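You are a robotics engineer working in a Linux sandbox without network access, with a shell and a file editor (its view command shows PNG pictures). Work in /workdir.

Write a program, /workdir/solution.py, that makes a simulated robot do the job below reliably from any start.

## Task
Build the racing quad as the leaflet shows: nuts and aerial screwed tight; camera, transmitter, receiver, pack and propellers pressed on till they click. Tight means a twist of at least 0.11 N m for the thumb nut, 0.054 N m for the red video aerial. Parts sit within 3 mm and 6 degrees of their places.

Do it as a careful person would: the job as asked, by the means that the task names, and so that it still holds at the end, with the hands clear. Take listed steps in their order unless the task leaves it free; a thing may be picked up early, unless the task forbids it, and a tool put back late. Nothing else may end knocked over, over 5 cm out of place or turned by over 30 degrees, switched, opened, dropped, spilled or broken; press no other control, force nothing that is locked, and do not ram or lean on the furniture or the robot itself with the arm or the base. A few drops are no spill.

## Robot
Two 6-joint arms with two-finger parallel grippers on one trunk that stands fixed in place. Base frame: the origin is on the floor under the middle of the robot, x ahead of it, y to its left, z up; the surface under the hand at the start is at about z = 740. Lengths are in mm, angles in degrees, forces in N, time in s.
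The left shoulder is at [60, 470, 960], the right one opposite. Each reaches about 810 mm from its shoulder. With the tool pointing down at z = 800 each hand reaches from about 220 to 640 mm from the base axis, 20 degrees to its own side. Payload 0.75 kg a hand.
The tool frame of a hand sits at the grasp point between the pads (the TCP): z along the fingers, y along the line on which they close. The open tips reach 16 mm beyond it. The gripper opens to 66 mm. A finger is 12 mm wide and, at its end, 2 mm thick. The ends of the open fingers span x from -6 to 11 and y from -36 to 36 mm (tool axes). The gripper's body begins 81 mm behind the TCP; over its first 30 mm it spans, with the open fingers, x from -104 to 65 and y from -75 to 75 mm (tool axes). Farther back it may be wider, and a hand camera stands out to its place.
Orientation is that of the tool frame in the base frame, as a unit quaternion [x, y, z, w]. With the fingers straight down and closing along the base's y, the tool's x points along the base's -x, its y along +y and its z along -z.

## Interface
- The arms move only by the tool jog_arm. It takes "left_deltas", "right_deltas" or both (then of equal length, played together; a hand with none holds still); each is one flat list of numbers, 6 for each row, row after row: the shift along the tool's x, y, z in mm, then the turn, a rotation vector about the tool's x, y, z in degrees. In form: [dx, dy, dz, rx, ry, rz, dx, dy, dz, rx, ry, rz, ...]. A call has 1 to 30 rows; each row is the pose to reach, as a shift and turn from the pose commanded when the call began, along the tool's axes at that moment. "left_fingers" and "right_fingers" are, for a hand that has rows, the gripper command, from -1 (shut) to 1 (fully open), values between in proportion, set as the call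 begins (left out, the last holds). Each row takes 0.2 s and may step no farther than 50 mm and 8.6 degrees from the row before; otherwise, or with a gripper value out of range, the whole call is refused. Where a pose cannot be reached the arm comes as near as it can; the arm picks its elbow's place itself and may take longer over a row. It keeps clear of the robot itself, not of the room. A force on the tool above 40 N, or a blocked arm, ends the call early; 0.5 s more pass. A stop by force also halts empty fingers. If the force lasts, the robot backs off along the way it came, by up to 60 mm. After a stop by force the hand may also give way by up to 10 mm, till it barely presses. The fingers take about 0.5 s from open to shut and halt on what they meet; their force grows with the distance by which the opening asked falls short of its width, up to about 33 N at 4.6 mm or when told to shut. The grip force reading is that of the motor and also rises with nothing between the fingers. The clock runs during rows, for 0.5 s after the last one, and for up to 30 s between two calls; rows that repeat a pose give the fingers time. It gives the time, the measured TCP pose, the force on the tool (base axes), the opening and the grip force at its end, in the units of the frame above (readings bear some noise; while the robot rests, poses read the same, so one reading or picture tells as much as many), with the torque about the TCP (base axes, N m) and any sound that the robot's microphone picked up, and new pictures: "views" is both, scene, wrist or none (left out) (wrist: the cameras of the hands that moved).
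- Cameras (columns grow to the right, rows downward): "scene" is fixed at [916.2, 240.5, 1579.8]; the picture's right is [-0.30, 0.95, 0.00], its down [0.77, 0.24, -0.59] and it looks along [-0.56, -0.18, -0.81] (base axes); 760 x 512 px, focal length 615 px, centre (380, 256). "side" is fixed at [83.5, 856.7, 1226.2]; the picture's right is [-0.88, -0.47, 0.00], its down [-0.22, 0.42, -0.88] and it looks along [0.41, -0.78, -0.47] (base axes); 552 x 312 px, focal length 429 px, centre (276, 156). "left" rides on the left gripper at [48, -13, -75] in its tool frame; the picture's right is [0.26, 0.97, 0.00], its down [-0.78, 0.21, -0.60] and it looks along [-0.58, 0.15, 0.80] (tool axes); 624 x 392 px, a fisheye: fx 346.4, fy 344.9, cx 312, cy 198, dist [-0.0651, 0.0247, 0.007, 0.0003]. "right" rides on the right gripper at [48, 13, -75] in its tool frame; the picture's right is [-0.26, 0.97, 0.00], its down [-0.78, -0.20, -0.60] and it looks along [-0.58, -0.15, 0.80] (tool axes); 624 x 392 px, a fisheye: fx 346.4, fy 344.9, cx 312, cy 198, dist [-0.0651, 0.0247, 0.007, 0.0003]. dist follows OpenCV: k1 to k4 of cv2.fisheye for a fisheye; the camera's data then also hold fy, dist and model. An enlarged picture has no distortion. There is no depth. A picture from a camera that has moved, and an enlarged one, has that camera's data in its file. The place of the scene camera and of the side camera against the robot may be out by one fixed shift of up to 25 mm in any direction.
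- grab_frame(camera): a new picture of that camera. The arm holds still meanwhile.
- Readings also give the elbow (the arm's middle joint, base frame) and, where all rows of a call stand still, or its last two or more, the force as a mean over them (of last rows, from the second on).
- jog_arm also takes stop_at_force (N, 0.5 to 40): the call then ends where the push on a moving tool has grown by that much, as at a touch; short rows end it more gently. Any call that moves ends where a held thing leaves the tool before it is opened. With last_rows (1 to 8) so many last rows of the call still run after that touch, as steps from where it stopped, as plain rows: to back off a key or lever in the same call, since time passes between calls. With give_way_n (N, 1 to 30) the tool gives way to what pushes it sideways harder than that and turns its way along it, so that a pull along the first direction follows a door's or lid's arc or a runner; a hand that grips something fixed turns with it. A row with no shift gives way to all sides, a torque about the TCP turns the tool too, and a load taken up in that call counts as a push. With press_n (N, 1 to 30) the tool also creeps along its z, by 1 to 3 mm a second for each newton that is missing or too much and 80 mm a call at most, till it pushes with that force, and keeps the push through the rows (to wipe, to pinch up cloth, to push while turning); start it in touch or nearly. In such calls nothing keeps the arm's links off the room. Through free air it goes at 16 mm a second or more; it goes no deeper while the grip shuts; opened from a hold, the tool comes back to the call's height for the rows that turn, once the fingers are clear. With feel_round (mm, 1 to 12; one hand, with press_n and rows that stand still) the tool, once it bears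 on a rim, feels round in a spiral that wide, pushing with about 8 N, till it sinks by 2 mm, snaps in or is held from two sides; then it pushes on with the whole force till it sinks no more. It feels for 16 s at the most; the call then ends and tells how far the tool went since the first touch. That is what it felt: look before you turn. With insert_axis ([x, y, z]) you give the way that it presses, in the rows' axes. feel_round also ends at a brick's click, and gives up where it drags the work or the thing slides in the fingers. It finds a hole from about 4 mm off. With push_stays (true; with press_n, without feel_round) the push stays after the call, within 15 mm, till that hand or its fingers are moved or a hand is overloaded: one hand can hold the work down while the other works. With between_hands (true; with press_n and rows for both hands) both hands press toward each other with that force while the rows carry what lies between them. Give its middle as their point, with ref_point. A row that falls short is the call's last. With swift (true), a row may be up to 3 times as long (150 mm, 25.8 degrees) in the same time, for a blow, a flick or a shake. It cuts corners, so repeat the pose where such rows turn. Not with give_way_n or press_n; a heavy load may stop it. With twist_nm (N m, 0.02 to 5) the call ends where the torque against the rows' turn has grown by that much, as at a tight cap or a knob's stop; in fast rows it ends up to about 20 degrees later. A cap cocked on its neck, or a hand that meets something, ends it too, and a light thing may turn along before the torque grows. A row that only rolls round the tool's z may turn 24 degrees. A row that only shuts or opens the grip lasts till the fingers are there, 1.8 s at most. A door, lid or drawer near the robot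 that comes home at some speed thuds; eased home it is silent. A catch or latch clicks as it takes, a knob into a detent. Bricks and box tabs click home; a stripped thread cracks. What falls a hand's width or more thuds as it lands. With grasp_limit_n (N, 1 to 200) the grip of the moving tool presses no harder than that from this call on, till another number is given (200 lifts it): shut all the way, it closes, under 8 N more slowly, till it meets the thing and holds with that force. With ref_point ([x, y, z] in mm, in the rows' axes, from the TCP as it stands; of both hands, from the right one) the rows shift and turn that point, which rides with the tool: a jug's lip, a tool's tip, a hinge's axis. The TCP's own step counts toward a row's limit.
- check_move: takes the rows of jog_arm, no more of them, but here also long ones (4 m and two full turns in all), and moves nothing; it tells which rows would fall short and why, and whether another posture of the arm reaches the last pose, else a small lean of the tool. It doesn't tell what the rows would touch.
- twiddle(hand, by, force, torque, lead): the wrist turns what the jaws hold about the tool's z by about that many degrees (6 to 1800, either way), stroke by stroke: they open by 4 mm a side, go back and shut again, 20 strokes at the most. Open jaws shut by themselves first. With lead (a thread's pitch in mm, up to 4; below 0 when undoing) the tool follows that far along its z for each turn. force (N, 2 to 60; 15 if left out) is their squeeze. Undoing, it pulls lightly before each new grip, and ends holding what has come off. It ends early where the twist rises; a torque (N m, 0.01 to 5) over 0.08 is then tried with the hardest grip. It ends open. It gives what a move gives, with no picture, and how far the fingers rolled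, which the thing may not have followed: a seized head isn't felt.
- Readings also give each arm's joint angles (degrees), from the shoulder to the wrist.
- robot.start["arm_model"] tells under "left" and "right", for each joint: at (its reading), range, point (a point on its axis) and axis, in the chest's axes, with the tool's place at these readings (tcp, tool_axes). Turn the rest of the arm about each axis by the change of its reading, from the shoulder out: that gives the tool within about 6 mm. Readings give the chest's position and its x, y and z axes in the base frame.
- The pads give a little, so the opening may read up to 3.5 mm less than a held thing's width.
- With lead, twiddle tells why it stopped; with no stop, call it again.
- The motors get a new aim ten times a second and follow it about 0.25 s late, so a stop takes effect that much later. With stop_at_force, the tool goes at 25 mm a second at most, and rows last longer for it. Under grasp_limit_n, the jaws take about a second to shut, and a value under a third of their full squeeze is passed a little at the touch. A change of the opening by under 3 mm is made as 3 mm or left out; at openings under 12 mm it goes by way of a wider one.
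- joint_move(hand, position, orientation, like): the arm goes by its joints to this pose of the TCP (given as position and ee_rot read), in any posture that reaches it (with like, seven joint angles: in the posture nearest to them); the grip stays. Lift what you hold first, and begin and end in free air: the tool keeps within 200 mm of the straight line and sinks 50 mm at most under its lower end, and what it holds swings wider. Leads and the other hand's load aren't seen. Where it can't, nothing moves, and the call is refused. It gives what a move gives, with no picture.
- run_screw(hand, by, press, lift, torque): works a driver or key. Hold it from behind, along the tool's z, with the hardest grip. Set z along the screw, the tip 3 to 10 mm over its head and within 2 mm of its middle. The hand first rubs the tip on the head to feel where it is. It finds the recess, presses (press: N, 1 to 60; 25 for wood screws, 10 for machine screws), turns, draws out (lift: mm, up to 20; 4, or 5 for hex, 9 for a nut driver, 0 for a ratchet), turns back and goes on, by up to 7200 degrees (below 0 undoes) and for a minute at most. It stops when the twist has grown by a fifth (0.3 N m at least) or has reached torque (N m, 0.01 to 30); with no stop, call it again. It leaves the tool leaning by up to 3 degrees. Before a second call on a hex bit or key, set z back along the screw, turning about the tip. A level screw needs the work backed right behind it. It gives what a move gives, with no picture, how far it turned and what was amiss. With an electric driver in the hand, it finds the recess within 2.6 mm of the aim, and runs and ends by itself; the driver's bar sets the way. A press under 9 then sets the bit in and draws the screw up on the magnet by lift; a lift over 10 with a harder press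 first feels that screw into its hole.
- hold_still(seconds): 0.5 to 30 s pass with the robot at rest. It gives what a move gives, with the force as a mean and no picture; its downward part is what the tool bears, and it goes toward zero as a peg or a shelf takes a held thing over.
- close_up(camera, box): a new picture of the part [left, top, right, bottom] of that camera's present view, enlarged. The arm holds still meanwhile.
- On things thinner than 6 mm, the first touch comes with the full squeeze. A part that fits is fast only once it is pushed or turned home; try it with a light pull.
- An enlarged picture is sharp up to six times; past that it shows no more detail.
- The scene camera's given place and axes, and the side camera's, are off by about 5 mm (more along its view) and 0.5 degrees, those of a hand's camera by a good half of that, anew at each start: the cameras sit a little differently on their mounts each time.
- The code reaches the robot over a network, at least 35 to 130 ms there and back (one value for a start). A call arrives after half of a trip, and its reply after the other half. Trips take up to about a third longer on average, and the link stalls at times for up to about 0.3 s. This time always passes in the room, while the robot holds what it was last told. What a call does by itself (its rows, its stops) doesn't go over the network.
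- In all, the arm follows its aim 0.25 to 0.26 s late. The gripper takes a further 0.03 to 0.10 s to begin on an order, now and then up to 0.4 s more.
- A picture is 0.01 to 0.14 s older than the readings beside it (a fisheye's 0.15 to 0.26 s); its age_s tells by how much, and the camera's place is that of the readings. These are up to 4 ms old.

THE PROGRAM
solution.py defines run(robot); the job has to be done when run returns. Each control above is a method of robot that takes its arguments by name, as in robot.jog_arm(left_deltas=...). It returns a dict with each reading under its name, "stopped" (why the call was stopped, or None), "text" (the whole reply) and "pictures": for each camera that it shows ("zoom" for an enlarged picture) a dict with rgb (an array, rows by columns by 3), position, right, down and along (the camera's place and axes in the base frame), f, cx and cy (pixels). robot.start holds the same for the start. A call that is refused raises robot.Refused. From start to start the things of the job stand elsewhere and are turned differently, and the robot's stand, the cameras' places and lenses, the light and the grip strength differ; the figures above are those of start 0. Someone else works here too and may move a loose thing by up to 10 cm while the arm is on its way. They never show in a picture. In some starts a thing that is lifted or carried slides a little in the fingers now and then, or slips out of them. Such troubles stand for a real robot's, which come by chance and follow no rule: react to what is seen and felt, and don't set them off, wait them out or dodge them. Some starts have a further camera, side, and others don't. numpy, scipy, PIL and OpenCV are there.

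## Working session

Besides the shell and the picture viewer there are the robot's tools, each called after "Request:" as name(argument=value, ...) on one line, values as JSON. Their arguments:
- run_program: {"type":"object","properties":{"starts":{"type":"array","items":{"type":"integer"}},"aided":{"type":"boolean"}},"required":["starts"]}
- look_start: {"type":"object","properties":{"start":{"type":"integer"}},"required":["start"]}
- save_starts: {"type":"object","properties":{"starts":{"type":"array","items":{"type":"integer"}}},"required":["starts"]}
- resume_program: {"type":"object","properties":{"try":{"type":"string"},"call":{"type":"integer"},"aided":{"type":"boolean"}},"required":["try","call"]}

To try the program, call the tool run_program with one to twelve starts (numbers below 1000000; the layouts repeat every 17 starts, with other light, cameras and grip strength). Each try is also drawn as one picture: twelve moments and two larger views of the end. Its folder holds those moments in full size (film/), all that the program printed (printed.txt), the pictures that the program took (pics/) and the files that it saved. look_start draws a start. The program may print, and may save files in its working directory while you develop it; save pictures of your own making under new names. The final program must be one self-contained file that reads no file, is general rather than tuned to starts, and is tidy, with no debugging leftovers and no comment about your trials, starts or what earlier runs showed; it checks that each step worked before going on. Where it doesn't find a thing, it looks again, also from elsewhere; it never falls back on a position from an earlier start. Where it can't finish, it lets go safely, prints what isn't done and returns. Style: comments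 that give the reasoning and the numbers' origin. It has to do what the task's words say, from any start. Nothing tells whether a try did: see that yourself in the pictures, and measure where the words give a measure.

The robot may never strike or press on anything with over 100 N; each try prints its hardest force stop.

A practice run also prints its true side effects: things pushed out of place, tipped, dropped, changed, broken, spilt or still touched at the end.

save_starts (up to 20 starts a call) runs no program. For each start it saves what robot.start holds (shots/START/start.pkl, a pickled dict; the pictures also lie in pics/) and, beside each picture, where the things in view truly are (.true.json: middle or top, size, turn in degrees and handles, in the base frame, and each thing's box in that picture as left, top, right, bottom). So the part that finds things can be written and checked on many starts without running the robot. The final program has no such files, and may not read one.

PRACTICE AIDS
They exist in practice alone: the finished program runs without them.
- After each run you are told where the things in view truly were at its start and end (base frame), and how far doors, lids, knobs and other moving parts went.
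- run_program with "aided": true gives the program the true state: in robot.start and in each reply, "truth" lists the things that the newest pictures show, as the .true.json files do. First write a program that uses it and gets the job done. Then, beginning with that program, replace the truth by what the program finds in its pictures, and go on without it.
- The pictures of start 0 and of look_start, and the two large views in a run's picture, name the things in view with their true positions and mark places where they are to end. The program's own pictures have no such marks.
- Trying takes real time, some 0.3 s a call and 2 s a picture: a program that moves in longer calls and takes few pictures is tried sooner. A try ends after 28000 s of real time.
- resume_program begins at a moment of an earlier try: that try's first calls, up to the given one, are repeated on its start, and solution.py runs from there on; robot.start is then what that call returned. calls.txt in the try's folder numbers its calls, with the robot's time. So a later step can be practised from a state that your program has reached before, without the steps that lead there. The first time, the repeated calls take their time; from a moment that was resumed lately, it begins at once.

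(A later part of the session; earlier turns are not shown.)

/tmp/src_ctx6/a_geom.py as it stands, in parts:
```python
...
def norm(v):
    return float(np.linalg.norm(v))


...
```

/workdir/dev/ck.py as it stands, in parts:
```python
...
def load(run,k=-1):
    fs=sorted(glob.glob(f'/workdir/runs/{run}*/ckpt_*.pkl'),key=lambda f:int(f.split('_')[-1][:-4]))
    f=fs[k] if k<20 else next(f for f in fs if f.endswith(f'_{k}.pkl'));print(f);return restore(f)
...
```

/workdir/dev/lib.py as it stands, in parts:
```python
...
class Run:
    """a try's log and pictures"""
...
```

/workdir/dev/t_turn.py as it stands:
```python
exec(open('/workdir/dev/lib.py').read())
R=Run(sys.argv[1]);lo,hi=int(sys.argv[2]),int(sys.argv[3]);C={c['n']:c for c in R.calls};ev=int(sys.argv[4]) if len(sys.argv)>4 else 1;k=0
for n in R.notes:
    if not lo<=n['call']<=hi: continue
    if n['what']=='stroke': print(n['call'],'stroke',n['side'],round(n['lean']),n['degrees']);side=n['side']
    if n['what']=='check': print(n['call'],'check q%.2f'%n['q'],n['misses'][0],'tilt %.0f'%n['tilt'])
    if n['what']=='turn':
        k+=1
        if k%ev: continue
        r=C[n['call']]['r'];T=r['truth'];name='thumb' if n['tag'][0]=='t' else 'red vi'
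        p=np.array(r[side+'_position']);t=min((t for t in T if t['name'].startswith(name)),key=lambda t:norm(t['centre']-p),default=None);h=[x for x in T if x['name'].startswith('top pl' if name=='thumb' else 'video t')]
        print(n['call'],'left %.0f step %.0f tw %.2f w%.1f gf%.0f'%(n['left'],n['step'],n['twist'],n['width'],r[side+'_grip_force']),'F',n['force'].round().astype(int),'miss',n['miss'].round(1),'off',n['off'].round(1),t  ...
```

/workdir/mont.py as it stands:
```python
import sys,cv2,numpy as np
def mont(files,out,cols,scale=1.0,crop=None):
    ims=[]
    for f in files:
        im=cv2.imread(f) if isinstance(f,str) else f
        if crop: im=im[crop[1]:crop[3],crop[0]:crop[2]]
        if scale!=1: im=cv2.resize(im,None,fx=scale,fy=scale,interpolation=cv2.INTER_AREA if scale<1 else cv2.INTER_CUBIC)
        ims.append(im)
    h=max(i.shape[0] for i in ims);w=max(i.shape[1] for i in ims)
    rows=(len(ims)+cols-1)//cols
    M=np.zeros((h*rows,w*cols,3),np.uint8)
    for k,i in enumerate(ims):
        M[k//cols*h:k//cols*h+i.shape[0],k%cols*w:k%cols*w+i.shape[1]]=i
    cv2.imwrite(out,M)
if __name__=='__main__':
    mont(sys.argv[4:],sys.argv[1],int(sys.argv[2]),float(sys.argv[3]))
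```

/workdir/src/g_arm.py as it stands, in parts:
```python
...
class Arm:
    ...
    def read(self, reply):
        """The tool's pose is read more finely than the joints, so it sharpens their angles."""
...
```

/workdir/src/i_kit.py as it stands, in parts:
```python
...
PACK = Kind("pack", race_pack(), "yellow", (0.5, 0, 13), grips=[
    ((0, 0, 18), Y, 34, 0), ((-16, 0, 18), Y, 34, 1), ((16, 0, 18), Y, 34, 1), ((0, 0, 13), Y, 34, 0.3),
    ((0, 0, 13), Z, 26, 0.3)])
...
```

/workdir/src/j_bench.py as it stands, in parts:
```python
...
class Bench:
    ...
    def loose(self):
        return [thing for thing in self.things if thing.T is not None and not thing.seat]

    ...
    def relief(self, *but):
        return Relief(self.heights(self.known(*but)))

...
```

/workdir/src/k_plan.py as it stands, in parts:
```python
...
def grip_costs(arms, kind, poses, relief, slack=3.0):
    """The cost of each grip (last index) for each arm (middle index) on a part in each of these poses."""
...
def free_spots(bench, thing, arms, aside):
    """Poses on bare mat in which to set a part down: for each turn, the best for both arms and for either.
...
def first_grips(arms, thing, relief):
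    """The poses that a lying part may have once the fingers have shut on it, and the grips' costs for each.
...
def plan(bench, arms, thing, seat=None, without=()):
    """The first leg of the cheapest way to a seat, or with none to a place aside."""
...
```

```bash
cd /workdir; cat exp/e17.py; grep -v "^\[.*STOP" runs/019_start14/printed.txt | cut -c1-190 | head -70
```

```text
def stroke(b,arm,thing,T,centre,width):
    leans,turns=np.arange(-45,46,5),np.arange(0,-360,-5)
    R=spin(2,turns)[None]@spin(1,leans)[:,None]@DOWN
    tools=pose(R,apply(T,centre)-R@(PAD-1.5*X)).reshape(-1,4,4)
    cost=awkwardness(arm,tools);ok=np.nonzero(cost<9)[0];free=np.zeros(len(tools),bool)
    free[ok]=np.isfinite(b.bench.relief(thing).crowding(tools[ok],np.full(len(ok),width),3))
    free=free.reshape(len(leans),-1);runs=np.cumprod([np.roll(free,-k,1) for k in range(37)],0).sum(0)-1
    i,j=np.unravel_index((runs-np.abs(leans)[:,None]/4-.3*np.nan_to_num(cost.reshape(runs.shape),posinf=9)).argmax(),runs.shape)
    print('stroke lean',leans[i],'deg',5*runs[i,j]);return tools[i*len(turns)+j],5.*runs[i,j]
def arc(arm,tool,c,a0,a1,dz=0):
    return [arm.joints(shift(0,0,dz*s)@about(c,rot(Z,-(a0+(a1-a0)*s)))@tool) for s in np.linspace(0,1,int(abs(a1-a0)/5)+2)]
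def tru(arm,name,c):
    r=arm.robot.close_up(camera=arm.side,box=[116,0,508,392]);t=r.get('truth') or [];t=t.get('things',[]) if isinstance(t,dict) else t
    if not tru.shown and t: print(str([x for x in t if name in str(x)])[:700]);tru.shown=True
    t=[x for x in t if name in str(x.get('name'))]
    if not t: return None
    x=min(t,key=lambda x:norm(np.array(x['centre'])-c));return x['centre'],x.get('yaw'),x.get('tilt')
tru.shown=False
def say(arm,tag,*more): print(tag,'w',arm.width,'gf',arm.reply[arm.side+'_grip_force'],'F',arm.force,'Tz',arm.reply[arm.side+'_torque'][2],'z',round(arm.tool[2,3],1),*more)
def screw_test(b,arm,seat,goal,variant):
    thing=arm.held;name='nut' if thing.kind is NUT else 'aerial';up=Z;c=goal[:3,3];cz,width=((0,0,6.8),13.8) if name=='nut' else ((0,0,63),18)
    start=shift((seat.entry+3)*up)@goal@inv(arm.in_hand)
    b.travel(arm,arm.above(start,apply(arm.in_hand,seat.keys[0])));b.snap_held(arm,seat);b.aim(arm,seat,goal,0*X)
    arm.creep(-up*(b.height(arm,seat,goal)-seat.entry+4));b.snap_held(arm,seat,1.5,False)
    mid=c+(0,0,cz[2])-np.r_[b.bench.base.T[:2,3]-np.round((b.bench.base.T[:2,3]-(30,0))/50)*50-(30,0),0]
    say(arm,'down',seat.misses(arm.tool@arm.in_hand,goal),'lean',round(angle(arm.tool[:3,2],-Z)),tru(arm,name,mid))
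    arm.creep(-up*3);b.snap_held(arm,seat,1.5,False);say(arm,'down2',seat.misses(arm.tool@arm.in_hand,goal),tru(arm,name,mid))
    tool=shift(0,0,-2)@arm.tool;path=[q for q in itertools.takewhile(lambda q:leeway(q)>4,arc(arm,tool,c,0,120))]
    arm.follow(path);b.snap_held(arm,seat,1.5,False);say(arm,'first',5*len(path),seat.misses(arm.tool@arm.in_hand,goal),tru(arm,name,mid))
    h=b.height(arm,seat,goal);b.release(arm);print('released',tru(arm,name,mid))
    thing.T=shift(0,0,h)@goal
    tool,deg=stroke(b,arm,thing,goal,cz,width)
    b.travel(arm,arm.above(shift(0,0,h)@tool,PAD),width+8);b.snap(arm,thing.centre,60,seat.host);arm.settle(shift(0,0,h)@tool,PAD,.9,2)
    if variant=='tw':
        for k,(by,tq) in enumerate([(360,.05),(720,.05),(1800,.05),(1800,.13),(360,.2),(360,.4),(360,1.)]):
            r=arm.robot.twiddle(hand=arm.side,by=by,torque=tq,lead=1.);arm.read(r);say(arm,f'tw {by} {tq}',r['time_s'],tru(arm,name,mid))
        arm.read(arm.robot.joint_move(hand=arm.side,position=np.add(arm.reply[arm.side+'_position'],(0,0,60)).tolist(),orientation=arm.reply[arm.side+'_ee_rot']));arm.aim=arm.q.copy()
        return
    z0=None;still=0
    for k in range(30):
        T=shift(0,0,h)@tool
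        arm.fingers(0,grasp_limit_n=[15,15,22,200][min(still,3)]);t0=arm.reply[arm.side+'_torque'][2]
        arm.follow(arc(arm,shift(0,0,-1)@T,c,0,deg)[1:]);t=tru(arm,name,mid);say(arm,f's{k} {t0}',t)
        if t:
            if z0 is not None: h+=t[0][2]-z0[0][2];still=still+1 if abs(wrap(t[1]-z0[1]))<12 else 0
            z0=t
        arm.fingers(width+8)
        if still>4: break
        arm.follow(arc(arm,shift(0,0,h)@tool,c,deg,0)[1:])
    arm.fingers(width+8,grasp_limit_n=200);arm.rise(40)
def run(robot):
    b=Builder(robot);TAG[0]='begin'
    if not b.begin(): return print('no begin')
    print('missing',[t.kind.name for t in b.bench.things if t.T is None])
    seats=b.seats();checkpoint((b,seats),'begin');dx=b.bench.base.T[0,3];dy=b.bench.base.T[1,3]
    s=seats[6] if dy<-25 else seats[8]
    TAG[0]=s.name;ok=b.bring(b.choose(s),s);print(s.name,ok);checkpoint((b,seats),s.name)
    for s,variant in [(seats[15],'own')] if dy<-25 else [(seats[10],'tw'),(seats[9],'own')] if dy<25 else [(seats[10],'own'),(seats[11],'own')]:
        b.mount=lambda arm,seat,goal:screw_test(b,arm,seat,goal,variant) or True
        b.check=lambda thing,seat:print('check',Builder.check(b,thing,seat)) or True
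        TAG[0]=s.name;b.bring(b.choose(s),s);del b.mount,b.check;checkpoint((b,seats),s.name)
    for a in b.arms: b.park(a)
missing []
transmitter True ('left', 14.0, False) 101
transmitter True ('left', 9.3, False) 123
transmitter True ('right', 2.5, True) 145
[172] heard: snap
transmitter True
aerial True ('right', 0.3, True) 189
[{'name': 'red video aerial', 'centre': [505.0, -99.0, 819.0], 'size': [18.0, 18.0, 74.0], 'yaw': -51.0, 'tilt': 2, 'foot_top_z': [782.0, 857.0]}]
down w 16.5 gf 32.6 F [0.7 0.6 0.7] Tz 0.01 z 857.9 [[0.17 0.72 7.44]] lean 1 ([505.0, -99.0, 819.0], -51.0, 2)
[215] heard: pop
down2 w 16.5 gf 33.0 F [-0.8 -1.2  7.8] Tz -0.02 z 855.3 [[0.21 0.03 4.91]] ([505.0, -100.0, 817.0], -51.0, 1)
first w 16.5 gf 33.5 F [-6.27 -4.74  1.44] Tz 0.0 z 855.4 130 [[-0.81 -0.11  4.97]] ([506.0, -98.0, 817.0], -170.0, 1)
released ([506.0, -99.0, 817.0], -171.0, 0)
stroke lean 0 deg 180
s0 0.01 w 16.9 gf 12.0 F [4.59 3.44 8.55] Tz 0.02 z 854.8 ([505.0, -100.0, 817.0], 10.0, 0)
s1 -0.01 w 16.9 gf 12.5 F [2.6  2.51 7.86] Tz -0.01 z 856.1 ([507.0, -100.0, 816.0], -168.0, 1)
s2 -0.01 w 16.9 gf 11.6 F [-2.05 -2.06  4.88] Tz 0.03 z 856.2 ([507.0, -100.0, 816.0], 15.0, 1)
s3 0.0 w 16.9 gf 13.0 F [-3.93 -3.02  2.54] Tz -0.02 z 855.9 ([507.0, -101.0, 816.0], -164.0, 1)
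s4 -0.01 w 16.9 gf 15.6 F [2.48 2.17 5.86] Tz 0.02 z 855.6 ([507.0, -101.0, 815.0], 18.0, 1)
s5 -0.05 w 16.7 gf 15.7 F [4.41 3.63 9.09] Tz 0.05 z 854.0 ([508.0, -100.0, 815.0], -159.0, 1)
s6 0.0 w 16.7 gf 15.1 F [-3.87 -3.06  2.86] Tz 0.01 z 854.6 ([507.0, -100.0, 815.0], 24.0, 0)
s7 -0.01 w 16.9 gf 12.3 F [4.66 3.67 8.71] Tz 0.11 z 853.6 ([506.0, -102.0, 814.0], -55.0, 0)
s8 0.01 w 16.9 gf 15.6 F [1.43 0.7  4.18] Tz 0.14 z 851.5 ([506.0, -103.0, 814.0], -56.0, 1)
s9 -0.01 w 16.9 gf 15.8 F [ 0.12 -0.77  3.51] Tz 0.15 z 851.9 ([506.0, -102.0, 815.0], -56.0, 1)
s10 0.0 w 16.7 gf 18.2 F [4.64 3.17 7.49] Tz 0.2 z 852.6 ([506.0, -102.0, 814.0], -56.0, 1)
s11 -0.01 w 16.5 gf 33.1 F [3.12 0.91 5.54] Tz 0.26 z 852.4 ([506.0, -103.0, 814.0], -56.0, 1)
s12 0.02 w 0.0 gf 25.8 F [2.6 1.7 1.3] Tz 0.0 z 851.7 ([502.0, -109.0, 815.0], -54.0, 8)
check False
cpu 97 MB 419
```

```bash
cd /workdir; python3 dev/show.py 020_start9 r 323 329 342 345 366 372 ; cp pics/m.png pics/m1.png; cat > /tmp/q.py <<'E'
exec(open('/workdir/dev/lib.py').read())
R=Run(sys.argv[1]);lo,hi=int(sys.argv[2]),int(sys.argv[3]);nm=sys.argv[4]
S={s['n']:s for s in R.sends}
for c in R.calls:
    if lo<=c['n']<=hi:
        r=c['r'];t=[(np.array(x['centre']).round().astype(int).tolist(),round(x['yaw']),x['tilt']) for x in r.get('truth',[]) if x['name'].startswith(nm)]
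        s=S.get(c['n']);sd=s['side'] if s else ''
        print(c['n'],c['name'][:5],s['by'] if s else '',sd[:1],*( [s['tool'][:3,3].round(1),s['tool'][:3,2].round(2),s['tool'][:3,1].round(2),'F',s['force'].round(),'w',s['width'],'gf',r[sd+'_grip_force']] if s else []),t,(r.get('stopped') or '')[:40],r.get('heard') or '')
E
cp /tmp/q.py dev/tr.py; python3 dev/tr.py 020_start9 326 356 "yellow" | cut -c1-200
```

```text
326 close   [([367, -27, 758], 0, 21)]  
327 jog_a   [([367, -27, 758], 0, 21)]  
328 jog_a follow r [375.6 -50.5 799.7] [-0.02  0.35 -0.94] [ 1.   -0.03 -0.04] F [-1. -1.  0.] w 56.0 gf 0.0 [([367, -27, 758], 0, 21)]  
329 close   [([367, -27, 758], 0, 21)]  
330 jog_a settle r [376.1 -49.7 773.9] [ 0.02  0.34 -0.94] [1.   0.   0.03] F [1. 1. 1.] w 56.0 gf 0.1 [([367, -27, 758], 0, 21)]  
331 jog_a follow r [374.2 -51.  798.2] [-0.02  0.34 -0.94] [ 1.   -0.02 -0.03] F [-0.  1. -2.] w 56.0 gf 0.0 [([367, -27, 758], 0, 21)]  
332 jog_a settle r [375.8 -49.4 774.2] [ 0.02  0.35 -0.94] [1.   0.   0.02] F [0. 2. 1.] w 56.0 gf 0.1 [([367, -27, 758], 0, 21)]  
333 jog_a fingers r [375.3 -48.8 774.2] [ 0.02  0.35 -0.94] [1.   0.   0.02] F [-2. -2.  5.] w 38.3 gf 25.2 [([367, -27, 758], 0, 20)]  
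334 jog_a fingers r [374.9 -49.4 774.3] [ 0.02  0.34 -0.94] [1.   0.   0.02] F [-1. -1.  1.] w 56.2 gf 0.0 [([367, -27, 758], 0, 21)]  
335 jog_a follow r [373.8 -51.9 811.3] [ 0.02  0.33 -0.94] [1.   0.01 0.02] F [-0.  0. -2.] w 56.2 gf 0.0 [([367, -27, 758], 0, 21)]  
336 jog_a follow r [506.8 -60.9 863.9] [ 0.39  0.3  -0.87] [0.7  0.52 0.49] F [-3. -2.  0.] w 66.1 gf 0.1 [([367, -27, 758], 0, 21)]  
337 close   [([367, -27, 758], 0, 21)]  
338 jog_a follow r [567.4 -88.6 863. ] [-0.04  0.5  -0.87] [ 0.81 -0.5  -0.32] F [-5. -2. -0.] w 66.1 gf 0.0 [([367, -27, 758], 0, 21)]  
339 close   [([367, -27, 758], 0, 21)]  
340 jog_a follow r [408.2 -28.3 830.4] [-0.22  0.1  -0.97] [ 0.92 -0.3  -0.24] F [0. 0. 1.] w 66.1 gf 0.1 [([367, -27, 758], 0, 21)]  
341 close   [([367, -27, 758], 0, 21)]  
342 jog_a follow r [361.8 -12.8 828.5] [ 0.17 -0.04 -0.98] [0.84 0.53 0.13] F [ 3.  4. -1.] w 66.1 gf 0.0 [([367, -27, 758], 0, 21)]  
343 close   [([367, -27, 758], 0, 21)]  
344 jog_a follow r [370.4 -37.3 807.7] [ 0.38 -0.2  -0.9 ] [-0.92  0.02 -0.39] F [ 0. -0.  1.] w 43.9 gf 0.1 [([367, -27, 758], 0, 21)]  
345 close   [([367, -27, 758], 0, 21)]  
346 jog_a settle r [371.5 -37.9 773.5] [ 0.35 -0.17 -0.92] [-0.93 -0.   -0.36] F [1. 1. 0.] w 43.9 gf 0.0 [([362, -27, 757], 5, 90)]  
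347 jog_a follow r [369.6 -38.7 803.3] [ 0.37 -0.2  -0.91] [-0.92  0.02 -0.38] F [-0.  1. -2.] w 43.9 gf 0.0 [([362, -27, 757], 11, 90)]  
348 jog_a settle r [371.  -37.9 771.8] [ 0.35 -0.18 -0.92] [-0.94  0.   -0.35] F [-1. -2.  1.] w 43.9 gf 0.1 [([362, -27, 757], 11, 90)]  
349 jog_a follow r [369.3 -39.6 803.3] [ 0.37 -0.2  -0.91] [-0.92  0.02 -0.38] F [ 0.  0. -2.] w 43.9 gf 0.0 [([362, -27, 757], 163, 90)]  
350 jog_a settle r [370.5 -37.4 772.9] [ 0.35 -0.17 -0.92] [-0.93 -0.   -0.36] F [-0.  0.  1.] w 43.9 gf 0.2 [([362, -27, 757], 163, 90)]  
351 jog_a fingers r [370.  -37.4 772.7] [ 0.35 -0.17 -0.92] [-0.94 -0.01 -0.35] F [-1. -0.  6.] w 30.2 gf 25.1 [([366, -27, 757], 178, 91)]  
352 jog_a follow r [369.3 -39.9 803.4] [ 0.34 -0.18 -0.92] [-0.94 -0.01 -0.35] F [ 1.  1. -3.] w 27.4 gf 24.8 [([366, -30, 785], 176, 100)]  
353 close   [([366, -30, 786], 176, 100)]  
354 jog_a follow r [ 509.5 -265.5  805.8] [ 0.01 -0.15 -0.99] [-0.99 -0.11  0.01] F [-0. -0. -0.] w 26.3 gf 24.8 [([499, -254, 786], -4, 84)]  
355 close   [([499, -254, 786], -4, 84)]  
356 jog_a fingers r [ 508.9 -265.2  804.9] [ 0.01 -0.16 -0.99] [-0.99 -0.11  0.01] F [-1. -0.  1.] w 66.1 gf 0.0 [([497, -254, 766], 26, 90)]  Traceback (most recent call last):
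  File "/workdir/dev/show.py", line 19, in <module>
    elif a and a[0]=='r': sheet(R,[int(x) for x in a[1:]],min(3,len(a)-1),420 if len(a)>3 else 624,plain=True)
                          ~~~~~^^^^^^^^^^^^^^^^^^^^^^^^^^^^^^^^^^^^^^^^^^^^^^^^^^^^^^^^^^^^^^^^^^^^^^^^^^^^^^^
  File "/workdir/dev/show.py", line 15, in sheet
    def sheet(R,ns,cols=3,size=400,**k): mont([overlay(R,n,size,**k) for n in ns],'pics/m.png',cols,1)
                                               ~~~~~~~^^^^^^^^^^^^^^
  File "/workdir/dev/show.py", line 11, in overlay
    p=R.pic(n);l=next(l for l in R.pics if l['n']==n);items=[]
  File "<string>", line 28, in pic
StopIteration
```

View /workdir/pics/m1.png

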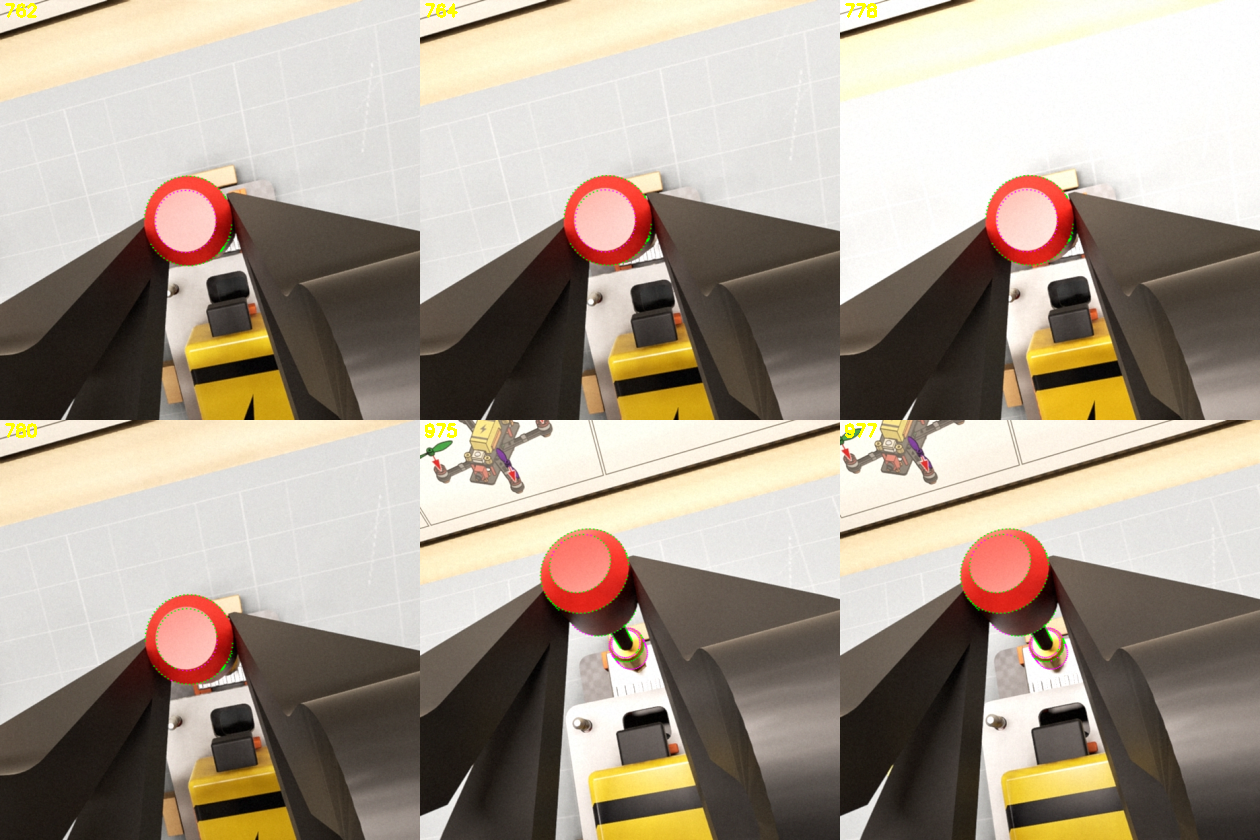

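```bash
cd /workdir; cat dev/ck.py; ls runs/020_start9/*.pkl; cat > /tmp/p.py <<'E'
exec(open('/workdir/dev/ck.py').read())
b,seats=load('020_start9',415)
th=[t for t in b.bench.things if t.kind is PACK][0];print(th.T,len(th.failed))
for t in b.bench.loose(): 
    if norm(t.centre-th.centre)<100: print(t.kind.name,t.centre)
rel=b.bench.relief(th);starts,firsts=first_grips(b.arms,th,rel);print(len(starts),np.isfinite(firsts).sum(),firsts.min())
goals=seats[14].goals();last=grip_costs(b.arms,PACK,goals,rel,.5);print(np.isfinite(last).sum())
sp=free_spots(b.bench,th,b.arms,False);print(len(sp),set(map(tuple,sp[:,2,:3].round(1))))
print(plan(b.bench,b.arms,th,seats[14]))
E
python3 /tmp/p.py 2>&1 | tail -20; python3 dev/show.py 020_start9 415 760 | cut -c1-170 | grep -v " turn \| weigh " | head -70
```

```text
exec(open('/workdir/dev/show.py').read().split("if __name__")[0])
exec(open('/workdir/dev/logwrap.py').read())
class _Dummy: n=0
_R[0]=_Dummy()
def load(run,k=-1):
    fs=sorted(glob.glob(f'/workdir/runs/{run}*/ckpt_*.pkl'),key=lambda f:int(f.split('_')[-1][:-4]))
    f=fs[k] if k<20 else next(f for f in fs if f.endswith(f'_{k}.pkl'));print(f);return restore(f)
def mapim(bench):
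    h=bench.heights(bench.known());im=np.dstack([np.clip((h-735)*5,0,255)]*3).astype(np.uint8);im[...,1]+=(bench.bare*50).astype(np.uint8)*(im[...,1]<200)
    m=(bench.middle-Relief.LOW).astype(int);return np.ascontiguousarray(im[m[0]-220:m[0]+200,max(m[1]-480,0):m[1]+480])
runs/020_start9/ckpt_1332.pkl
runs/020_start9/ckpt_134.pkl
runs/020_start9/ckpt_198.pkl
runs/020_start9/ckpt_318.pkl
runs/020_start9/ckpt_415.pkl
runs/020_start9/ckpt_46.pkl
runs/020_start9/log.pkl
/workdir/runs/020_start9/ckpt_415.pkl
[[  -0.09   -0.     -1.    520.29]
 [   1.      0.     -0.09 -267.75]
 [   0.     -1.      0.    766.  ]
 [   0.      0.      0.      1.  ]] 1
pack [ 506.89 -263.96  766.  ]
thumb nut [ 530.96 -209.32  754.53]
25 822 0.3739097670195489
46
270 {(np.float64(0.0), np.float64(-1.0), np.float64(0.0)), (np.float64(0.0), np.float64(0.0), np.float64(1.0)), (np.float64(0.0), np.float64(1.0), np.float64(0.0))}
None
419 sight q=0.56 off=[0.0 0.0 0.01 -1.55 -0.22 0.04]
428 hover q=0.84 off=[-0.0 -0.0 -0.0 -0.12 -0.05 0.13]
434 grip width=16.7 expected=18.0
452 aim misses=[[0.16 -0.9 1.29]] tries=0
461 aim misses=[[-0.35 -0.08 0.3]] tries=1
463 engage misses=[[0.98 1.15 5.24]] reading=4.55 force=[1.1 0.3 1.0]
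469 aim misses=[[-0.64 -0.23 -1.2]] tries=0
482 aim misses=[[-0.15 -0.03 -2.84]] tries=1
484 engage misses=[[0.28 0.66 5.58]] reading=5.6 force=[0.2 0.8 0.1]
488 aim misses=[[0.02 0.43 -0.13]] tries=0
490 engage misses=[[0.56 0.68 6.33]] reading=5.92 force=[-1.0 -0.3 1.4]
505 sight q=0.51 off=[0.0 -0.0 -0.0 0.42 -0.21 -0.28]
513 hover q=0.86 off=[0.0 0.0 -0.0 -0.02 -0.06 -0.04]
519 sight q=0.53 off=[0.0 -0.0 -0.0 0.04 -0.01 0.01]
527 hover q=0.83 off=[0.0 0.0 -0.0 -0.05 0.02 0.02]
533 sight q=0.56 off=[-0.0 0.0 -0.0 -0.22 -0.09 0.33]
542 hover q=0.88 off=[0.0 -0.0 -0.0 -0.03 0.31 0.05]
548 grip width=16.7 expected=18.0
564 aim misses=[[-0.28 -0.5 -0.31]] tries=0
577 aim misses=[[-0.54 0.21 -0.08]] tries=1
579 engage misses=[[0.67 1.33 4.14]] reading=3.94 force=[-0.5 -0.7 1.0]
581 stroke side=right lean=45.31 degrees=85
```

```bash
cd /workdir; python3 dev/tr.py 020_start9 488 530 "red vid" | grep -v close | cut -c1-170; python3 dev/show.py 020_start9 579 1400 stroke,check,push | cut -c1-150;  python3 dev/t_turn.py 020_start9 579 900 4 | cut -c1-170 | sed 's/(array(//g; s/miss \[[^]]*\]//' | head -24
```

```text
489 jog_a creep r [608.8 -63.7 854.2] [ 0.48  0.19 -0.86] [ 0.36 -0.93 -0.  ] F [-1. -0.  1.] w 16.7 gf 25.4 [([606, -50, 820], -129, 0)]  
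491 jog_a follow r [607.8 -63.9 863.8] [ 0.48  0.18 -0.86] [ 0.35 -0.94  0.  ] F [ 2.  1. -2.] w 16.7 gf 24.2 [([606, -50, 829], -129, 0)]  
492 jog_a follow r [609.2 -68.9 888.3] [ 0.47  0.19 -0.86] [ 0.31 -0.95 -0.04] F [ 0.  0. -2.] w 16.7 gf 24.8 [([606, -55, 854], -132, 2)]  
493 jog_a settle r [609.7 -63.5 862.2] [ 0.48  0.18 -0.86] [ 0.35 -0.94 -0.  ] F [0. 0. 1.] w 16.7 gf 25.1 [([608, -50, 828], -130, 0)]  
494 jog_a follow r [609.3 -63.3 880.9] [ 0.48  0.18 -0.86] [ 0.35 -0.94  0.  ] F [ 3.  3. -1.] w 16.7 gf 25.0 [([607, -50, 846], -129, 0)]  
495 jog_a   [([555, 0, 860], 136, 55)]  
496 jog_a   [([492, 12, 845], -19, 43)]  
497 jog_a follow r [433.9  -2.4 847.9] [ 0.24  0.43 -0.87] [ 0.85 -0.53 -0.03] F [-0. -0.  1.] w 16.7 gf 24.8 [([427, 15, 813], -92, 2)]  
499 jog_a settle r [435.4  -0.2 825.6] [ 0.26  0.43 -0.86] [ 0.87 -0.5   0.01] F [ 0. -0.  0.] w 16.7 gf 24.9 [([430, 16, 791], -90, 1)]  
500 jog_a fingers r [434.9  -1.1 823.2] [ 0.26  0.43 -0.86] [ 0.87 -0.49  0.02] F [-0. -0.  1.] w 27.7 gf 0.1 [([431, 16, 786], -90, 0)]  
501 jog_a follow r [433.4  -2.6 860.3] [ 0.26  0.42 -0.87] [ 0.87 -0.49  0.02] F [ 0.  0. -2.] w 27.7 gf 0.2 [([431, 16, 786], -90, 0)]  
502 jog_a follow r [578.3 -65.7 849.8] [ 0.6   0.27 -0.75] [ 0.8  -0.24  0.55] F [-2. -2.  1.] w 65.7 gf 0.2 [([431, 16, 786], -90, 0)]  
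504 jog_a follow r [ 617.6 -107.1  844.7] [ 0.22  0.66 -0.72] [ 0.84 -0.5  -0.2 ] F [-3. -1.  0.] w 65.7 gf 0.0 [([431, 16, 786], -90, 0)]  
506 jog_a follow r [469.3 -25.3 850.3] [-0.1   0.54 -0.83] [ 0.78 -0.48 -0.41] F [ 3.  3. -1.] w 65.7 gf 0.1 [([431, 16, 786], -90, 0)]  
508 jog_a follow r [413.4   3.5 858.3] [ 0.31  0.32 -0.9 ] [0.74 0.51 0.44] F [-0. -1.  1.] w 65.7 gf 0.0 [([431, 16, 786], -90, 0)]  
510 jog_a follow r [435.7 -44.1 845.5] [ 0.01  0.83 -0.56] [0.83 0.31 0.47] F [-1. -0.  1.] w 65.7 gf 0.1 [([431, 16, 786], -90, 0)]  
512 jog_a follow r [440.2  -4.2 852.1] [-0.11  0.51 -0.85] [ 0.99  0.15 -0.04] F [-3. -2.  0.] w 27.7 gf 0.0 [([431, 16, 786], -90, 0)]  
514 jog_a settle r [442.   -1.7 826.2] [-0.07  0.5  -0.87] [0.99 0.16 0.01] F [ 1. -0.  0.] w 27.7 gf 0.1 [([431, 16, 786], -90, 0)]  
515 jog_a follow r [440.5  -2.4 865.2] [-0.07  0.49 -0.87] [0.99 0.16 0.01] F [ 0.  0. -2.] w 27.7 gf 0.0 [([431, 16, 786], -90, 0)]  
516 jog_a follow r [ 617.  -105.3  843.7] [ 0.22  0.65 -0.72] [ 0.84 -0.51 -0.2 ] F [-2. -1.  0.] w 65.7 gf 0.0 [([431, 16, 786], -90, 0)]  
518 jog_a follow r [586.2 -64.4 848.8] [ 0.3   0.31 -0.9 ] [0.75 0.51 0.42] F [-3. -2.  0.] w 65.7 gf 0.1 [([431, 16, 786], -90, 0)]  
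520 jog_a follow r [411.3  11.6 856.5] [ 0.15  0.08 -0.99] [0.22 0.97 0.11] F [ 2.  2. -1.] w 65.7 gf 0.1 [([431, 16, 786], -90, 0)]  
522 jog_a follow r [472.5 -24.5 848.2] [-0.3   0.62 -0.72] [ 0.95  0.23 -0.2 ] F [-1. -1.  1.] w 65.7 gf 0.0 [([431, 16, 786], -90, 0)]  
524 jog_a follow r [431.7 -35.8 851. ] [-0.07  0.72 -0.69] [0.41 0.65 0.63] F [ 3.  2. -1.] w 65.7 gf 0.0 [([431, 16, 786], -90, 0)]  
526 jog_a follow r [439.5  -3.1 850.3] [ 0.06  0.51 -0.86] [ 0.98 -0.19 -0.05] F [-3. -2.  0.] w 27.7 gf 0.1 [([431, 16, 786], -90, 0)]  
528 jog_a settle r [439.1  -0.6 826.1] [ 0.1   0.49 -0.86] [ 0.98 -0.17  0.01] F [ 1. -0.  0.] w 27.7 gf 0.1 [([431, 16, 786], -90, 0)]  
529 jog_a follow r [438.7  -1.2 865. ] [ 0.1   0.49 -0.87] [ 0.98 -0.17  0.01] F [ 0.  1. -2.] w 27.7 gf 0.1 [([431, 16, 786], -90, 0)]  
530 jog_a follow r [ 606.4 -104.9  844.9] [ 0.38  0.58 -0.72] [ 0.68 -0.71 -0.2 ] F [-3. -2.  1.] w 65.7 gf 0.1 [([431, 16, 786], -90, 0)]  
581 stroke side=right lean=45.31 degrees=85
777 check q=0.72 misses=[[-0.03 -2.63 0.39]] turn=2.04 tilt=0.98
787 stroke side=right lean=40.3 degrees=80
974 check q=0.73 misses=[[-0.14 -0.21 -1.08]] turn=1.01 tilt=0.99
974 stroke side=right lean=40.3 degrees=80
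1091 check q=0.74 misses=[[-0.06 -0.08 -1.16]] turn=1.15 tilt=0.98
1091 stroke side=right lean=40.3 degrees=80
1214 check q=0.74 misses=[[-0.11 -0.13 -1.07]] turn=1.25 tilt=0.97
1232 push clicks=1 due=2
1250 push clicks=1 due=2
1264 push clicks=1 due=2
1282 push clicks=1 due=2
1299 push clicks=1 due=2
1315 push clicks=1 due=2
1332 push clicks=1 due=2
581 stroke right 45 85
602 left 1100 step 85 tw -0.03 w17.1 gf11 F [-3 -5 -1]  off [ 0.2 -0.5 -2.2] [606, -51, 817]), -67, 1) [602, -52, 773]), -93) 
618 left 760 step 85 tw -0.06 w16.7 gf12 F [-2 -4  2]  off [ 1.  -0.7 -2.9] [606, -52, 816]), -44, 1) [602, -52, 773]), -93) 
636 left 420 step 85 tw -0.04 w16.7 gf12 F [ 0 -1  0]  off [ 1.1 -0.6 -1.5] [605, -51, 816]), -23, 1) [602, -52, 773]), -93) 
658 left 150 step 15 tw 0.00 w16.9 gf14 F [ 4  2 -1]  off [-0.2  0.1 -0.3] [605, -52, 815]), 70, 1) [602, -52, 773]), -93) 
662 left 90 step 15 tw -0.03 w16.9 gf14 F [-2 -4  2]  off [ 0.8 -1.4 -0.9] [605, -52, 815]), 10, 0) [602, -52, 773]), -93) 
669 left 35 step 15 tw 0.01 w16.9 gf15 F [ 3  2 -2]  off [-0.1 -1.3 -0.9] [605, -53, 815]), -44, 1) [602, -52, 773]), -93) 
676 left -20 step 15 tw -0.16 w16.7 gf14 F [ 6  3 -3]  off [ 0.2 -1.  -1.4] [606, -54, 815]), -94, 1) [602, -53, 773]), -94) 
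680 left -80 step 15 tw -0.16 w16.9 gf15 F [-2 -4  1]  off [ 1.3 -2.  -2.8] [606, -53, 815]), -95, 0) [602, -53, 773]), -95) 
687 left -135 step 15 tw -0.08 w16.9 gf14 F [ 2  1 -2]  off [ 0.1 -1.9 -2.3] [605, -53, 815]), -95, 1) [602, -53, 773]), -95) 
694 left -190 step 15 tw -0.10 w16.7 gf14 F [ 3  2 -3]  off [ 0.2 -1.  -1.5] [606, -54, 815]), -95, 0) [602, -53, 773]), -95) 
698 left -250 step 15 tw -0.16 w16.9 gf14 F [-2 -3  0]  off [ 0.3 -2.2 -2.8] [605, -53, 815]), -95, 1) [602, -53, 773]), -95) 
709 left -305 step 15 tw -0.04 w16.9 gf14 F [ 4  3 -1]  off [-0.  -1.9 -2. ] [605, -53, 815]), -95, 1) [602, -53, 773]), -95) 
716 left -360 step 15 tw -0.21 w16.7 gf14 F [ 5  2 -2]  off [ 0.5 -1.1 -1.3] [606, -53, 815]), -95, 0) [602, -53, 773]), -95) 
720 left -420 step 15 tw -0.18 w16.9 gf14 F [-4 -5  0]  off [ 1.1 -2.1 -3. ] [606, -53, 815]), -95, 0) [602, -53, 773]), -95) 
733 left -475 step 15 tw -0.14 w16.9 gf14 F [ 2  1 -3]  off [ 0.1 -1.7 -1.5] [606, -53, 815]), -95, 0) [602, -53, 773]), -95) 
740 left -530 step 15 tw -0.11 w16.9 gf13 F [ 5  3 -1]  off [ 0.4 -1.5 -3.1] [606, -53, 815]), -95, 0) [602, -53, 773]), -95) 
744 left -590 step 15 tw -0.13 w16.9 gf14 F [-2 -3  0]  off [ 0.1 -2.2 -4.2] [606, -53, 815]), -95, 0) [602, -53, 773]), -95) 
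757 left -645 step 15 tw -0.16 w16.7 gf13 F [ 4  2 -2]  off [ 0.5 -1.4  0.1] [605, -53, 815]), -95, 1) [602, -53, 773]), -94) 
764 left -700 step 15 tw -0.15 w16.7 gf14 F [ 3  1 -1]  off [ 0.5 -1.2 -1.2] [606, -54, 815]), -95, 0) [602, -53, 773]), -95) 
768 left -760 step 15 tw -0.20 w16.9 gf14 F [-4 -4  1]  off [ 0.8 -2.1 -3. ] [606, -53, 815]), -95, 0) [602, -53, 773]), -95) 
777 check q0.72 [-0.03 -2.63  0.39] tilt 1
787 stroke right 40 80
807 left 1200 step 80 tw -0.17 w16.9 gf12 F [-4 -4  0]  off [ 0.1 -0.  -2.2] [606, -53, 814]), -95, 0) [602, -53, 773]), -95) 
```

```bash
cd /workdir; cat > /tmp/q.py <<'E'
exec(open('/workdir/dev/lib.py').read())
for run in sys.argv[1:]:
    R=Run(run);last=None;print(run)
    for c in R.calls:
        r=c['r'];T={x['name'][:7]:x for x in r.get('truth',[])}
        v=T.get('video t');a=T.get('red vid')
        if v and v['foot_top_z'][0]>755 and abs(v['centre'][0]-T.get('top pla',v)['centre'][0])<90:
            k=(v['foot_top_z'],v['centre'][2])
            if k!=last or r.get('heard'): print(' ',c['n'],v['centre'],v['foot_top_z'],v['tilt'],a and (a['centre'],a['tilt']),r.get('heard') or '')
            last=k
E
python3 /tmp/q.py 020_start9 020_start0 | cut -c1-150 | head -60; python3 dev/show.py 020_start9 1214 1270 press | cut -c1-150; python3 dev/tr.py 020_start9 1214 1233 "red vid" | cut -c1-170
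```

```text
020_start9
  62 [563.0, 334.0, 790.0] [779.0, 801.0] 91 ([610.0, -320.0, 786.0], 0) 
  108 [601.0, -51.0, 813.0] [799.0, 828.0] 3 ([610.0, -320.0, 786.0], 0) 
  110 [599.0, -48.0, 779.0] [765.0, 793.0] 2 ([610.0, -320.0, 786.0], 0) 
  111 [600.0, -50.0, 810.0] [796.0, 825.0] 4 ([610.0, -320.0, 786.0], 0) 
  112 [600.0, -50.0, 779.0] [765.0, 793.0] 1 ([610.0, -320.0, 786.0], 0) 
  113 [600.0, -51.0, 810.0] [796.0, 824.0] 4 ([610.0, -320.0, 786.0], 0) 
  114 [601.0, -49.0, 782.0] [768.0, 796.0] 1 ([610.0, -320.0, 786.0], 0) 
  115 [600.0, -51.0, 811.0] [797.0, 826.0] 4 ([610.0, -320.0, 786.0], 0) 
  116 [601.0, -50.0, 781.0] [768.0, 795.0] 1 ([610.0, -320.0, 786.0], 0) 
  117 [600.0, -51.0, 810.0] [796.0, 824.0] 3 ([610.0, -320.0, 786.0], 0) 
  118 [601.0, -50.0, 781.0] [767.0, 795.0] 1 ([610.0, -320.0, 786.0], 0) 
  120 [600.0, -51.0, 811.0] [797.0, 826.0] 4 ([610.0, -320.0, 786.0], 0) 
  121 [601.0, -50.0, 780.0] [766.0, 794.0] 1 ([610.0, -320.0, 786.0], 0) 
  122 [600.0, -51.0, 813.0] [799.0, 827.0] 4 ([610.0, -320.0, 786.0], 0) 
  123 [601.0, -50.0, 783.0] [770.0, 797.0] 1 ([610.0, -320.0, 786.0], 0) 
  124 [600.0, -51.0, 809.0] [795.0, 824.0] 4 ([610.0, -320.0, 786.0], 0) 
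  125 [602.0, -50.0, 782.0] [768.0, 796.0] 1 ([610.0, -320.0, 786.0], 0) 
  127 [602.0, -50.0, 773.0] [759.0, 787.0] 1 ([610.0, -320.0, 786.0], 0) 
  129 [602.0, -50.0, 773.0] [759.0, 786.0] 1 ([610.0, -320.0, 786.0], 0) 
  130 [602.0, -50.0, 772.0] [758.0, 786.0] 2 ([610.0, -320.0, 786.0], 0) 
  131 [602.0, -50.0, 772.0] [758.0, 785.0] 2 ([610.0, -320.0, 786.0], 0) snap
  132 [602.0, -50.0, 772.0] [758.0, 786.0] 2 ([610.0, -320.0, 786.0], 0) 
  133 [601.0, -50.0, 772.0] [758.0, 785.0] 0 ([610.0, -320.0, 786.0], 0) 
  315 [602.0, -51.0, 772.0] [758.0, 785.0] 0 ([610.0, -320.0, 786.0], 0) snap
  586 [602.0, -51.0, 773.0] [759.0, 787.0] 1 ([607.0, -51.0, 817.0], 1) pop
  587 [602.0, -51.0, 773.0] [759.0, 786.0] 0 ([606.0, -52.0, 817.0], 0) 
  593 [603.0, -51.0, 773.0] [760.0, 787.0] 0 ([606.0, -51.0, 817.0], 0) 
  594 [602.0, -51.0, 773.0] [759.0, 787.0] 1 ([606.0, -51.0, 817.0], 1) 
  595 [603.0, -52.0, 773.0] [759.0, 786.0] 0 ([607.0, -52.0, 817.0], 0) 
  602 [602.0, -52.0, 773.0] [760.0, 787.0] 1 ([606.0, -51.0, 817.0], 1) 
  603 [602.0, -52.0, 773.0] [759.0, 786.0] 0 ([606.0, -52.0, 817.0], 0) 
  614 [602.0, -52.0, 773.0] [759.0, 787.0] 0 ([606.0, -51.0, 816.0], 1) 
  615 [602.0, -52.0, 773.0] [759.0, 786.0] 0 ([606.0, -52.0, 816.0], 0) 
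  618 [602.0, -52.0, 773.0] [759.0, 787.0] 1 ([606.0, -52.0, 816.0], 1) 
  619 [602.0, -52.0, 773.0] [759.0, 786.0] 0 ([606.0, -52.0, 816.0], 0) 
  628 [602.0, -52.0, 773.0] [759.0, 787.0] 1 ([605.0, -51.0, 816.0], 1) 
  629 [602.0, -52.0, 773.0] [759.0, 786.0] 0 ([606.0, -52.0, 816.0], 0) 
  632 [602.0, -52.0, 773.0] [759.0, 787.0] 1 ([605.0, -51.0, 816.0], 1) 
  633 [602.0, -52.0, 773.0] [759.0, 786.0] 0 ([606.0, -52.0, 816.0], 0) 
  636 [602.0, -52.0, 773.0] [759.0, 787.0] 1 ([605.0, -51.0, 816.0], 1) 
  637 [602.0, -52.0, 773.0] [759.0, 786.0] 0 ([606.0, -52.0, 815.0], 0) 
  640 [602.0, -52.0, 773.0] [759.0, 787.0] 1 ([606.0, -51.0, 815.0], 1) 
  641 [602.0, -52.0, 773.0] [759.0, 786.0] 0 ([606.0, -52.0, 815.0], 0) 
  650 [602.0, -52.0, 773.0] [759.0, 787.0] 0 ([606.0, -52.0, 815.0], 0) 
  651 [602.0, -52.0, 773.0] [759.0, 786.0] 0 ([606.0, -52.0, 815.0], 0) 
  654 [602.0, -52.0, 773.0] [759.0, 787.0] 1 ([606.0, -52.0, 815.0], 1) 
  655 [602.0, -52.0, 773.0] [759.0, 786.0] 0 ([606.0, -52.0, 815.0], 0) 
  658 [602.0, -52.0, 773.0] [759.0, 787.0] 1 ([605.0, -52.0, 815.0], 1) 
  661 [602.0, -52.0, 773.0] [759.0, 786.0] 0 ([605.0, -52.0, 815.0], 0) 
  663 [602.0, -52.0, 773.0] [759.0, 787.0] 1 ([605.0, -52.0, 815.0], 1) 
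  664 [602.0, -52.0, 773.0] [759.0, 786.0] 0 ([606.0, -53.0, 815.0], 0) 
  668 [602.0, -52.0, 773.0] [759.0, 787.0] 1 ([605.0, -53.0, 815.0], 1) 
  673 [602.0, -52.0, 773.0] [759.0, 786.0] 0 ([606.0, -53.0, 815.0], 0) 
  676 [602.0, -53.0, 773.0] [759.0, 787.0] 1 ([606.0, -54.0, 815.0], 1) 
  677 [602.0, -53.0, 773.0] [759.0, 786.0] 0 ([606.0, -54.0, 815.0], 0) 
  678 [602.0, -53.0, 773.0] [759.0, 787.0] 1 ([605.0, -54.0, 815.0], 1) 
  679 [602.0, -53.0, 773.0] [759.0, 786.0] 0 ([606.0, -53.0, 815.0], 0) 
  690 [602.0, -53.0, 773.0] [759.0, 787.0] 1 ([606.0, -53.0, 815.0], 1) 
  691 [602.0, -53.0, 773.0] [759.0, 786.0] 0 ([606.0, -54.0, 815.0], 0) 
1225 press force=6 read=[1.96 1.28 10.57] heard=None at=[617.59 -60.94 854.67]
1226 press force=12 read=[0.6 0.31 14.89] heard=None at=[617.49 -60.95 854.34]
1227 press force=18 read=[-2.25 -1.82 19.54] heard=None at=[617.37 -62.19 853.3]
1228 press force=24 read=[-0.15 -0.51 24.33] heard=None at=[617.63 -62.1 853.13]
1229 press force=30 read=[-0.51 -1.21 29.41] heard=None at=[617.69 -62.19 853.02]
1230 press force=35 read=[0.29 -0.45 33.83] heard=None at=[617.71 -62.29 852.91]
1243 press force=6 read=[2.11 0.94 11.58] heard=None at=[617.95 -61.63 853.2]
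1244 press force=12 read=[-1.42 -1.67 15.12] heard=None at=[617.1 -61.88 853.26]
1245 press force=18 read=[-0.45 -0.67 19.17] heard=None at=[616.58 -62.04 853.02]
1246 press force=24 read=[2.22 0.98 24.88] heard=None at=[617.24 -61.82 852.84]
1247 press force=30 read=[-1.18 -0.81 29.14] heard=None at=[617.34 -61.96 852.76]
1248 press force=35 read=[1.23 0.47 32.82] heard=None at=[616.95 -61.99 852.65]
1257 press force=6 read=[-2.25 -1.43 8.75] heard=None at=[615.87 -62.04 853.88]
1258 press force=12 read=[-0.31 -1.03 14.15] heard=None at=[616.22 -62.06 853.58]
1259 press force=18 read=[2.39 1.26 19.58] heard=None at=[616.39 -62.33 853.36]
1260 press force=24 read=[-0.64 -0.85 24.04] heard=None at=[615.98 -62.14 853.28]
1261 press force=30 read=[-0.49 -0.83 29.61] heard=None at=[616.37 -62.26 853.11]
1262 press force=35 read=[1.24 0.65 33.51] heard=None at=[616.35 -62.24 853.0]
1214 close   [([606, -53, 815], -94, 0)]  
1215 jog_a   [([606, -53, 815], -94, 0)]  
1216 jog_a follow r [606.4 -68.9 899.7] [ 0.39  0.36 -0.84] [ 0.87 -0.43  0.22] F [-2. -2.  0.] w 22.1 gf 0.1 [([606, -53, 815], -94, 0)]  
1217 close   [([606, -53, 815], -94, 0)]  
1218 jog_a fingers r [607.  -69.1 899.6] [ 0.39  0.36 -0.85] [ 0.88 -0.43  0.22] F [-3. -2.  0.] w 0.0 gf 18.5 [([606, -53, 815], -94, 0)]  
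1219 jog_a settle r [610.  -67.  871.5] [ 0.41  0.34 -0.85] [ 0.88 -0.4   0.27] F [ 1. -1.  2.] w 0.0 gf 18.9 [([606, -53, 815], -94, 0)]  
1220 jog_a follow r [607.  -68.  902.3] [ 0.4   0.37 -0.84] [ 0.87 -0.43  0.23] F [ 1.  1. -1.] w 0.0 gf 18.1 [([606, -53, 815], -94, 0)]  
1221 jog_a settle r [610.5 -66.  873.1] [ 0.41  0.34 -0.85] [ 0.88 -0.4   0.26] F [ 1. -0.  1.] w 0.0 gf 18.4 [([606, -53, 815], -94, 0)]  
1222 jog_a follow r [607.5 -68.2 903.1] [ 0.4   0.37 -0.84] [ 0.87 -0.43  0.23] F [ 2.  1. -1.] w 0.0 gf 18.7 [([606, -53, 815], -94, 0)]  
1223 jog_a settle r [609.6 -66.3 873.8] [ 0.41  0.34 -0.85] [ 0.88 -0.4   0.27] F [-0. -0.  2.] w 0.0 gf 19.1 [([606, -53, 815], -94, 0)]  
1224 jog_a creep r [611.4 -64.9 870.2] [ 0.42  0.35 -0.84] [ 0.88 -0.4   0.27] F [1. 0. 5.] w 0.0 gf 18.5 [([607, -53, 814], -94, 1)]  
1225 jog_a press r [611.8 -64.7 869.3] [ 0.42  0.35 -0.84] [ 0.88 -0.39  0.28] F [ 2.  1. 11.] w 0.0 gf 18.5 [([607, -53, 814], -94, 1)]  
1226 jog_a press r [611.7 -64.7 869. ] [ 0.42  0.35 -0.84] [ 0.88 -0.39  0.28] F [ 1.  0. 15.] w 0.0 gf 18.6 [([607, -53, 814], -94, 1)]  
1227 jog_a press r [611.7 -65.9 868. ] [ 0.42  0.35 -0.84] [ 0.88 -0.39  0.27] F [-2. -2. 20.] w 0.0 gf 18.4 [([607, -53, 813], -93, 1)]  
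1228 jog_a press r [611.9 -65.9 867.8] [ 0.42  0.35 -0.84] [ 0.88 -0.39  0.28] F [-0. -1. 24.] w 0.0 gf 18.2 [([607, -53, 813], -93, 1)]  
1229 jog_a press r [612.  -66.  867.7] [ 0.42  0.35 -0.84] [ 0.88 -0.39  0.27] F [-1. -1. 29.] w 0.0 gf 18.0 [([607, -53, 813], -93, 1)]  
1230 jog_a press r [612.  -66.1 867.6] [ 0.42  0.35 -0.84] [ 0.88 -0.39  0.27] F [ 0. -0. 34.] w 0.0 gf 18.6 [([607, -53, 813], -93, 1)]  
1231 jog_a press r [612.  -65.5 868.7] [ 0.42  0.35 -0.84] [ 0.88 -0.39  0.28] F [ 0. -0.  5.] w 0.0 gf 18.2 [([607, -53, 813], -93, 1)]  
1232 jog_a follow r [610.2 -66.  896.7] [ 0.42  0.34 -0.84] [ 0.87 -0.4   0.28] F [ 1.  0. -2.] w 0.0 gf 18.9 [([606, -53, 813], -93, 0)]  
1233 jog_a   [([606, -53, 813], -93, 0)]  
```

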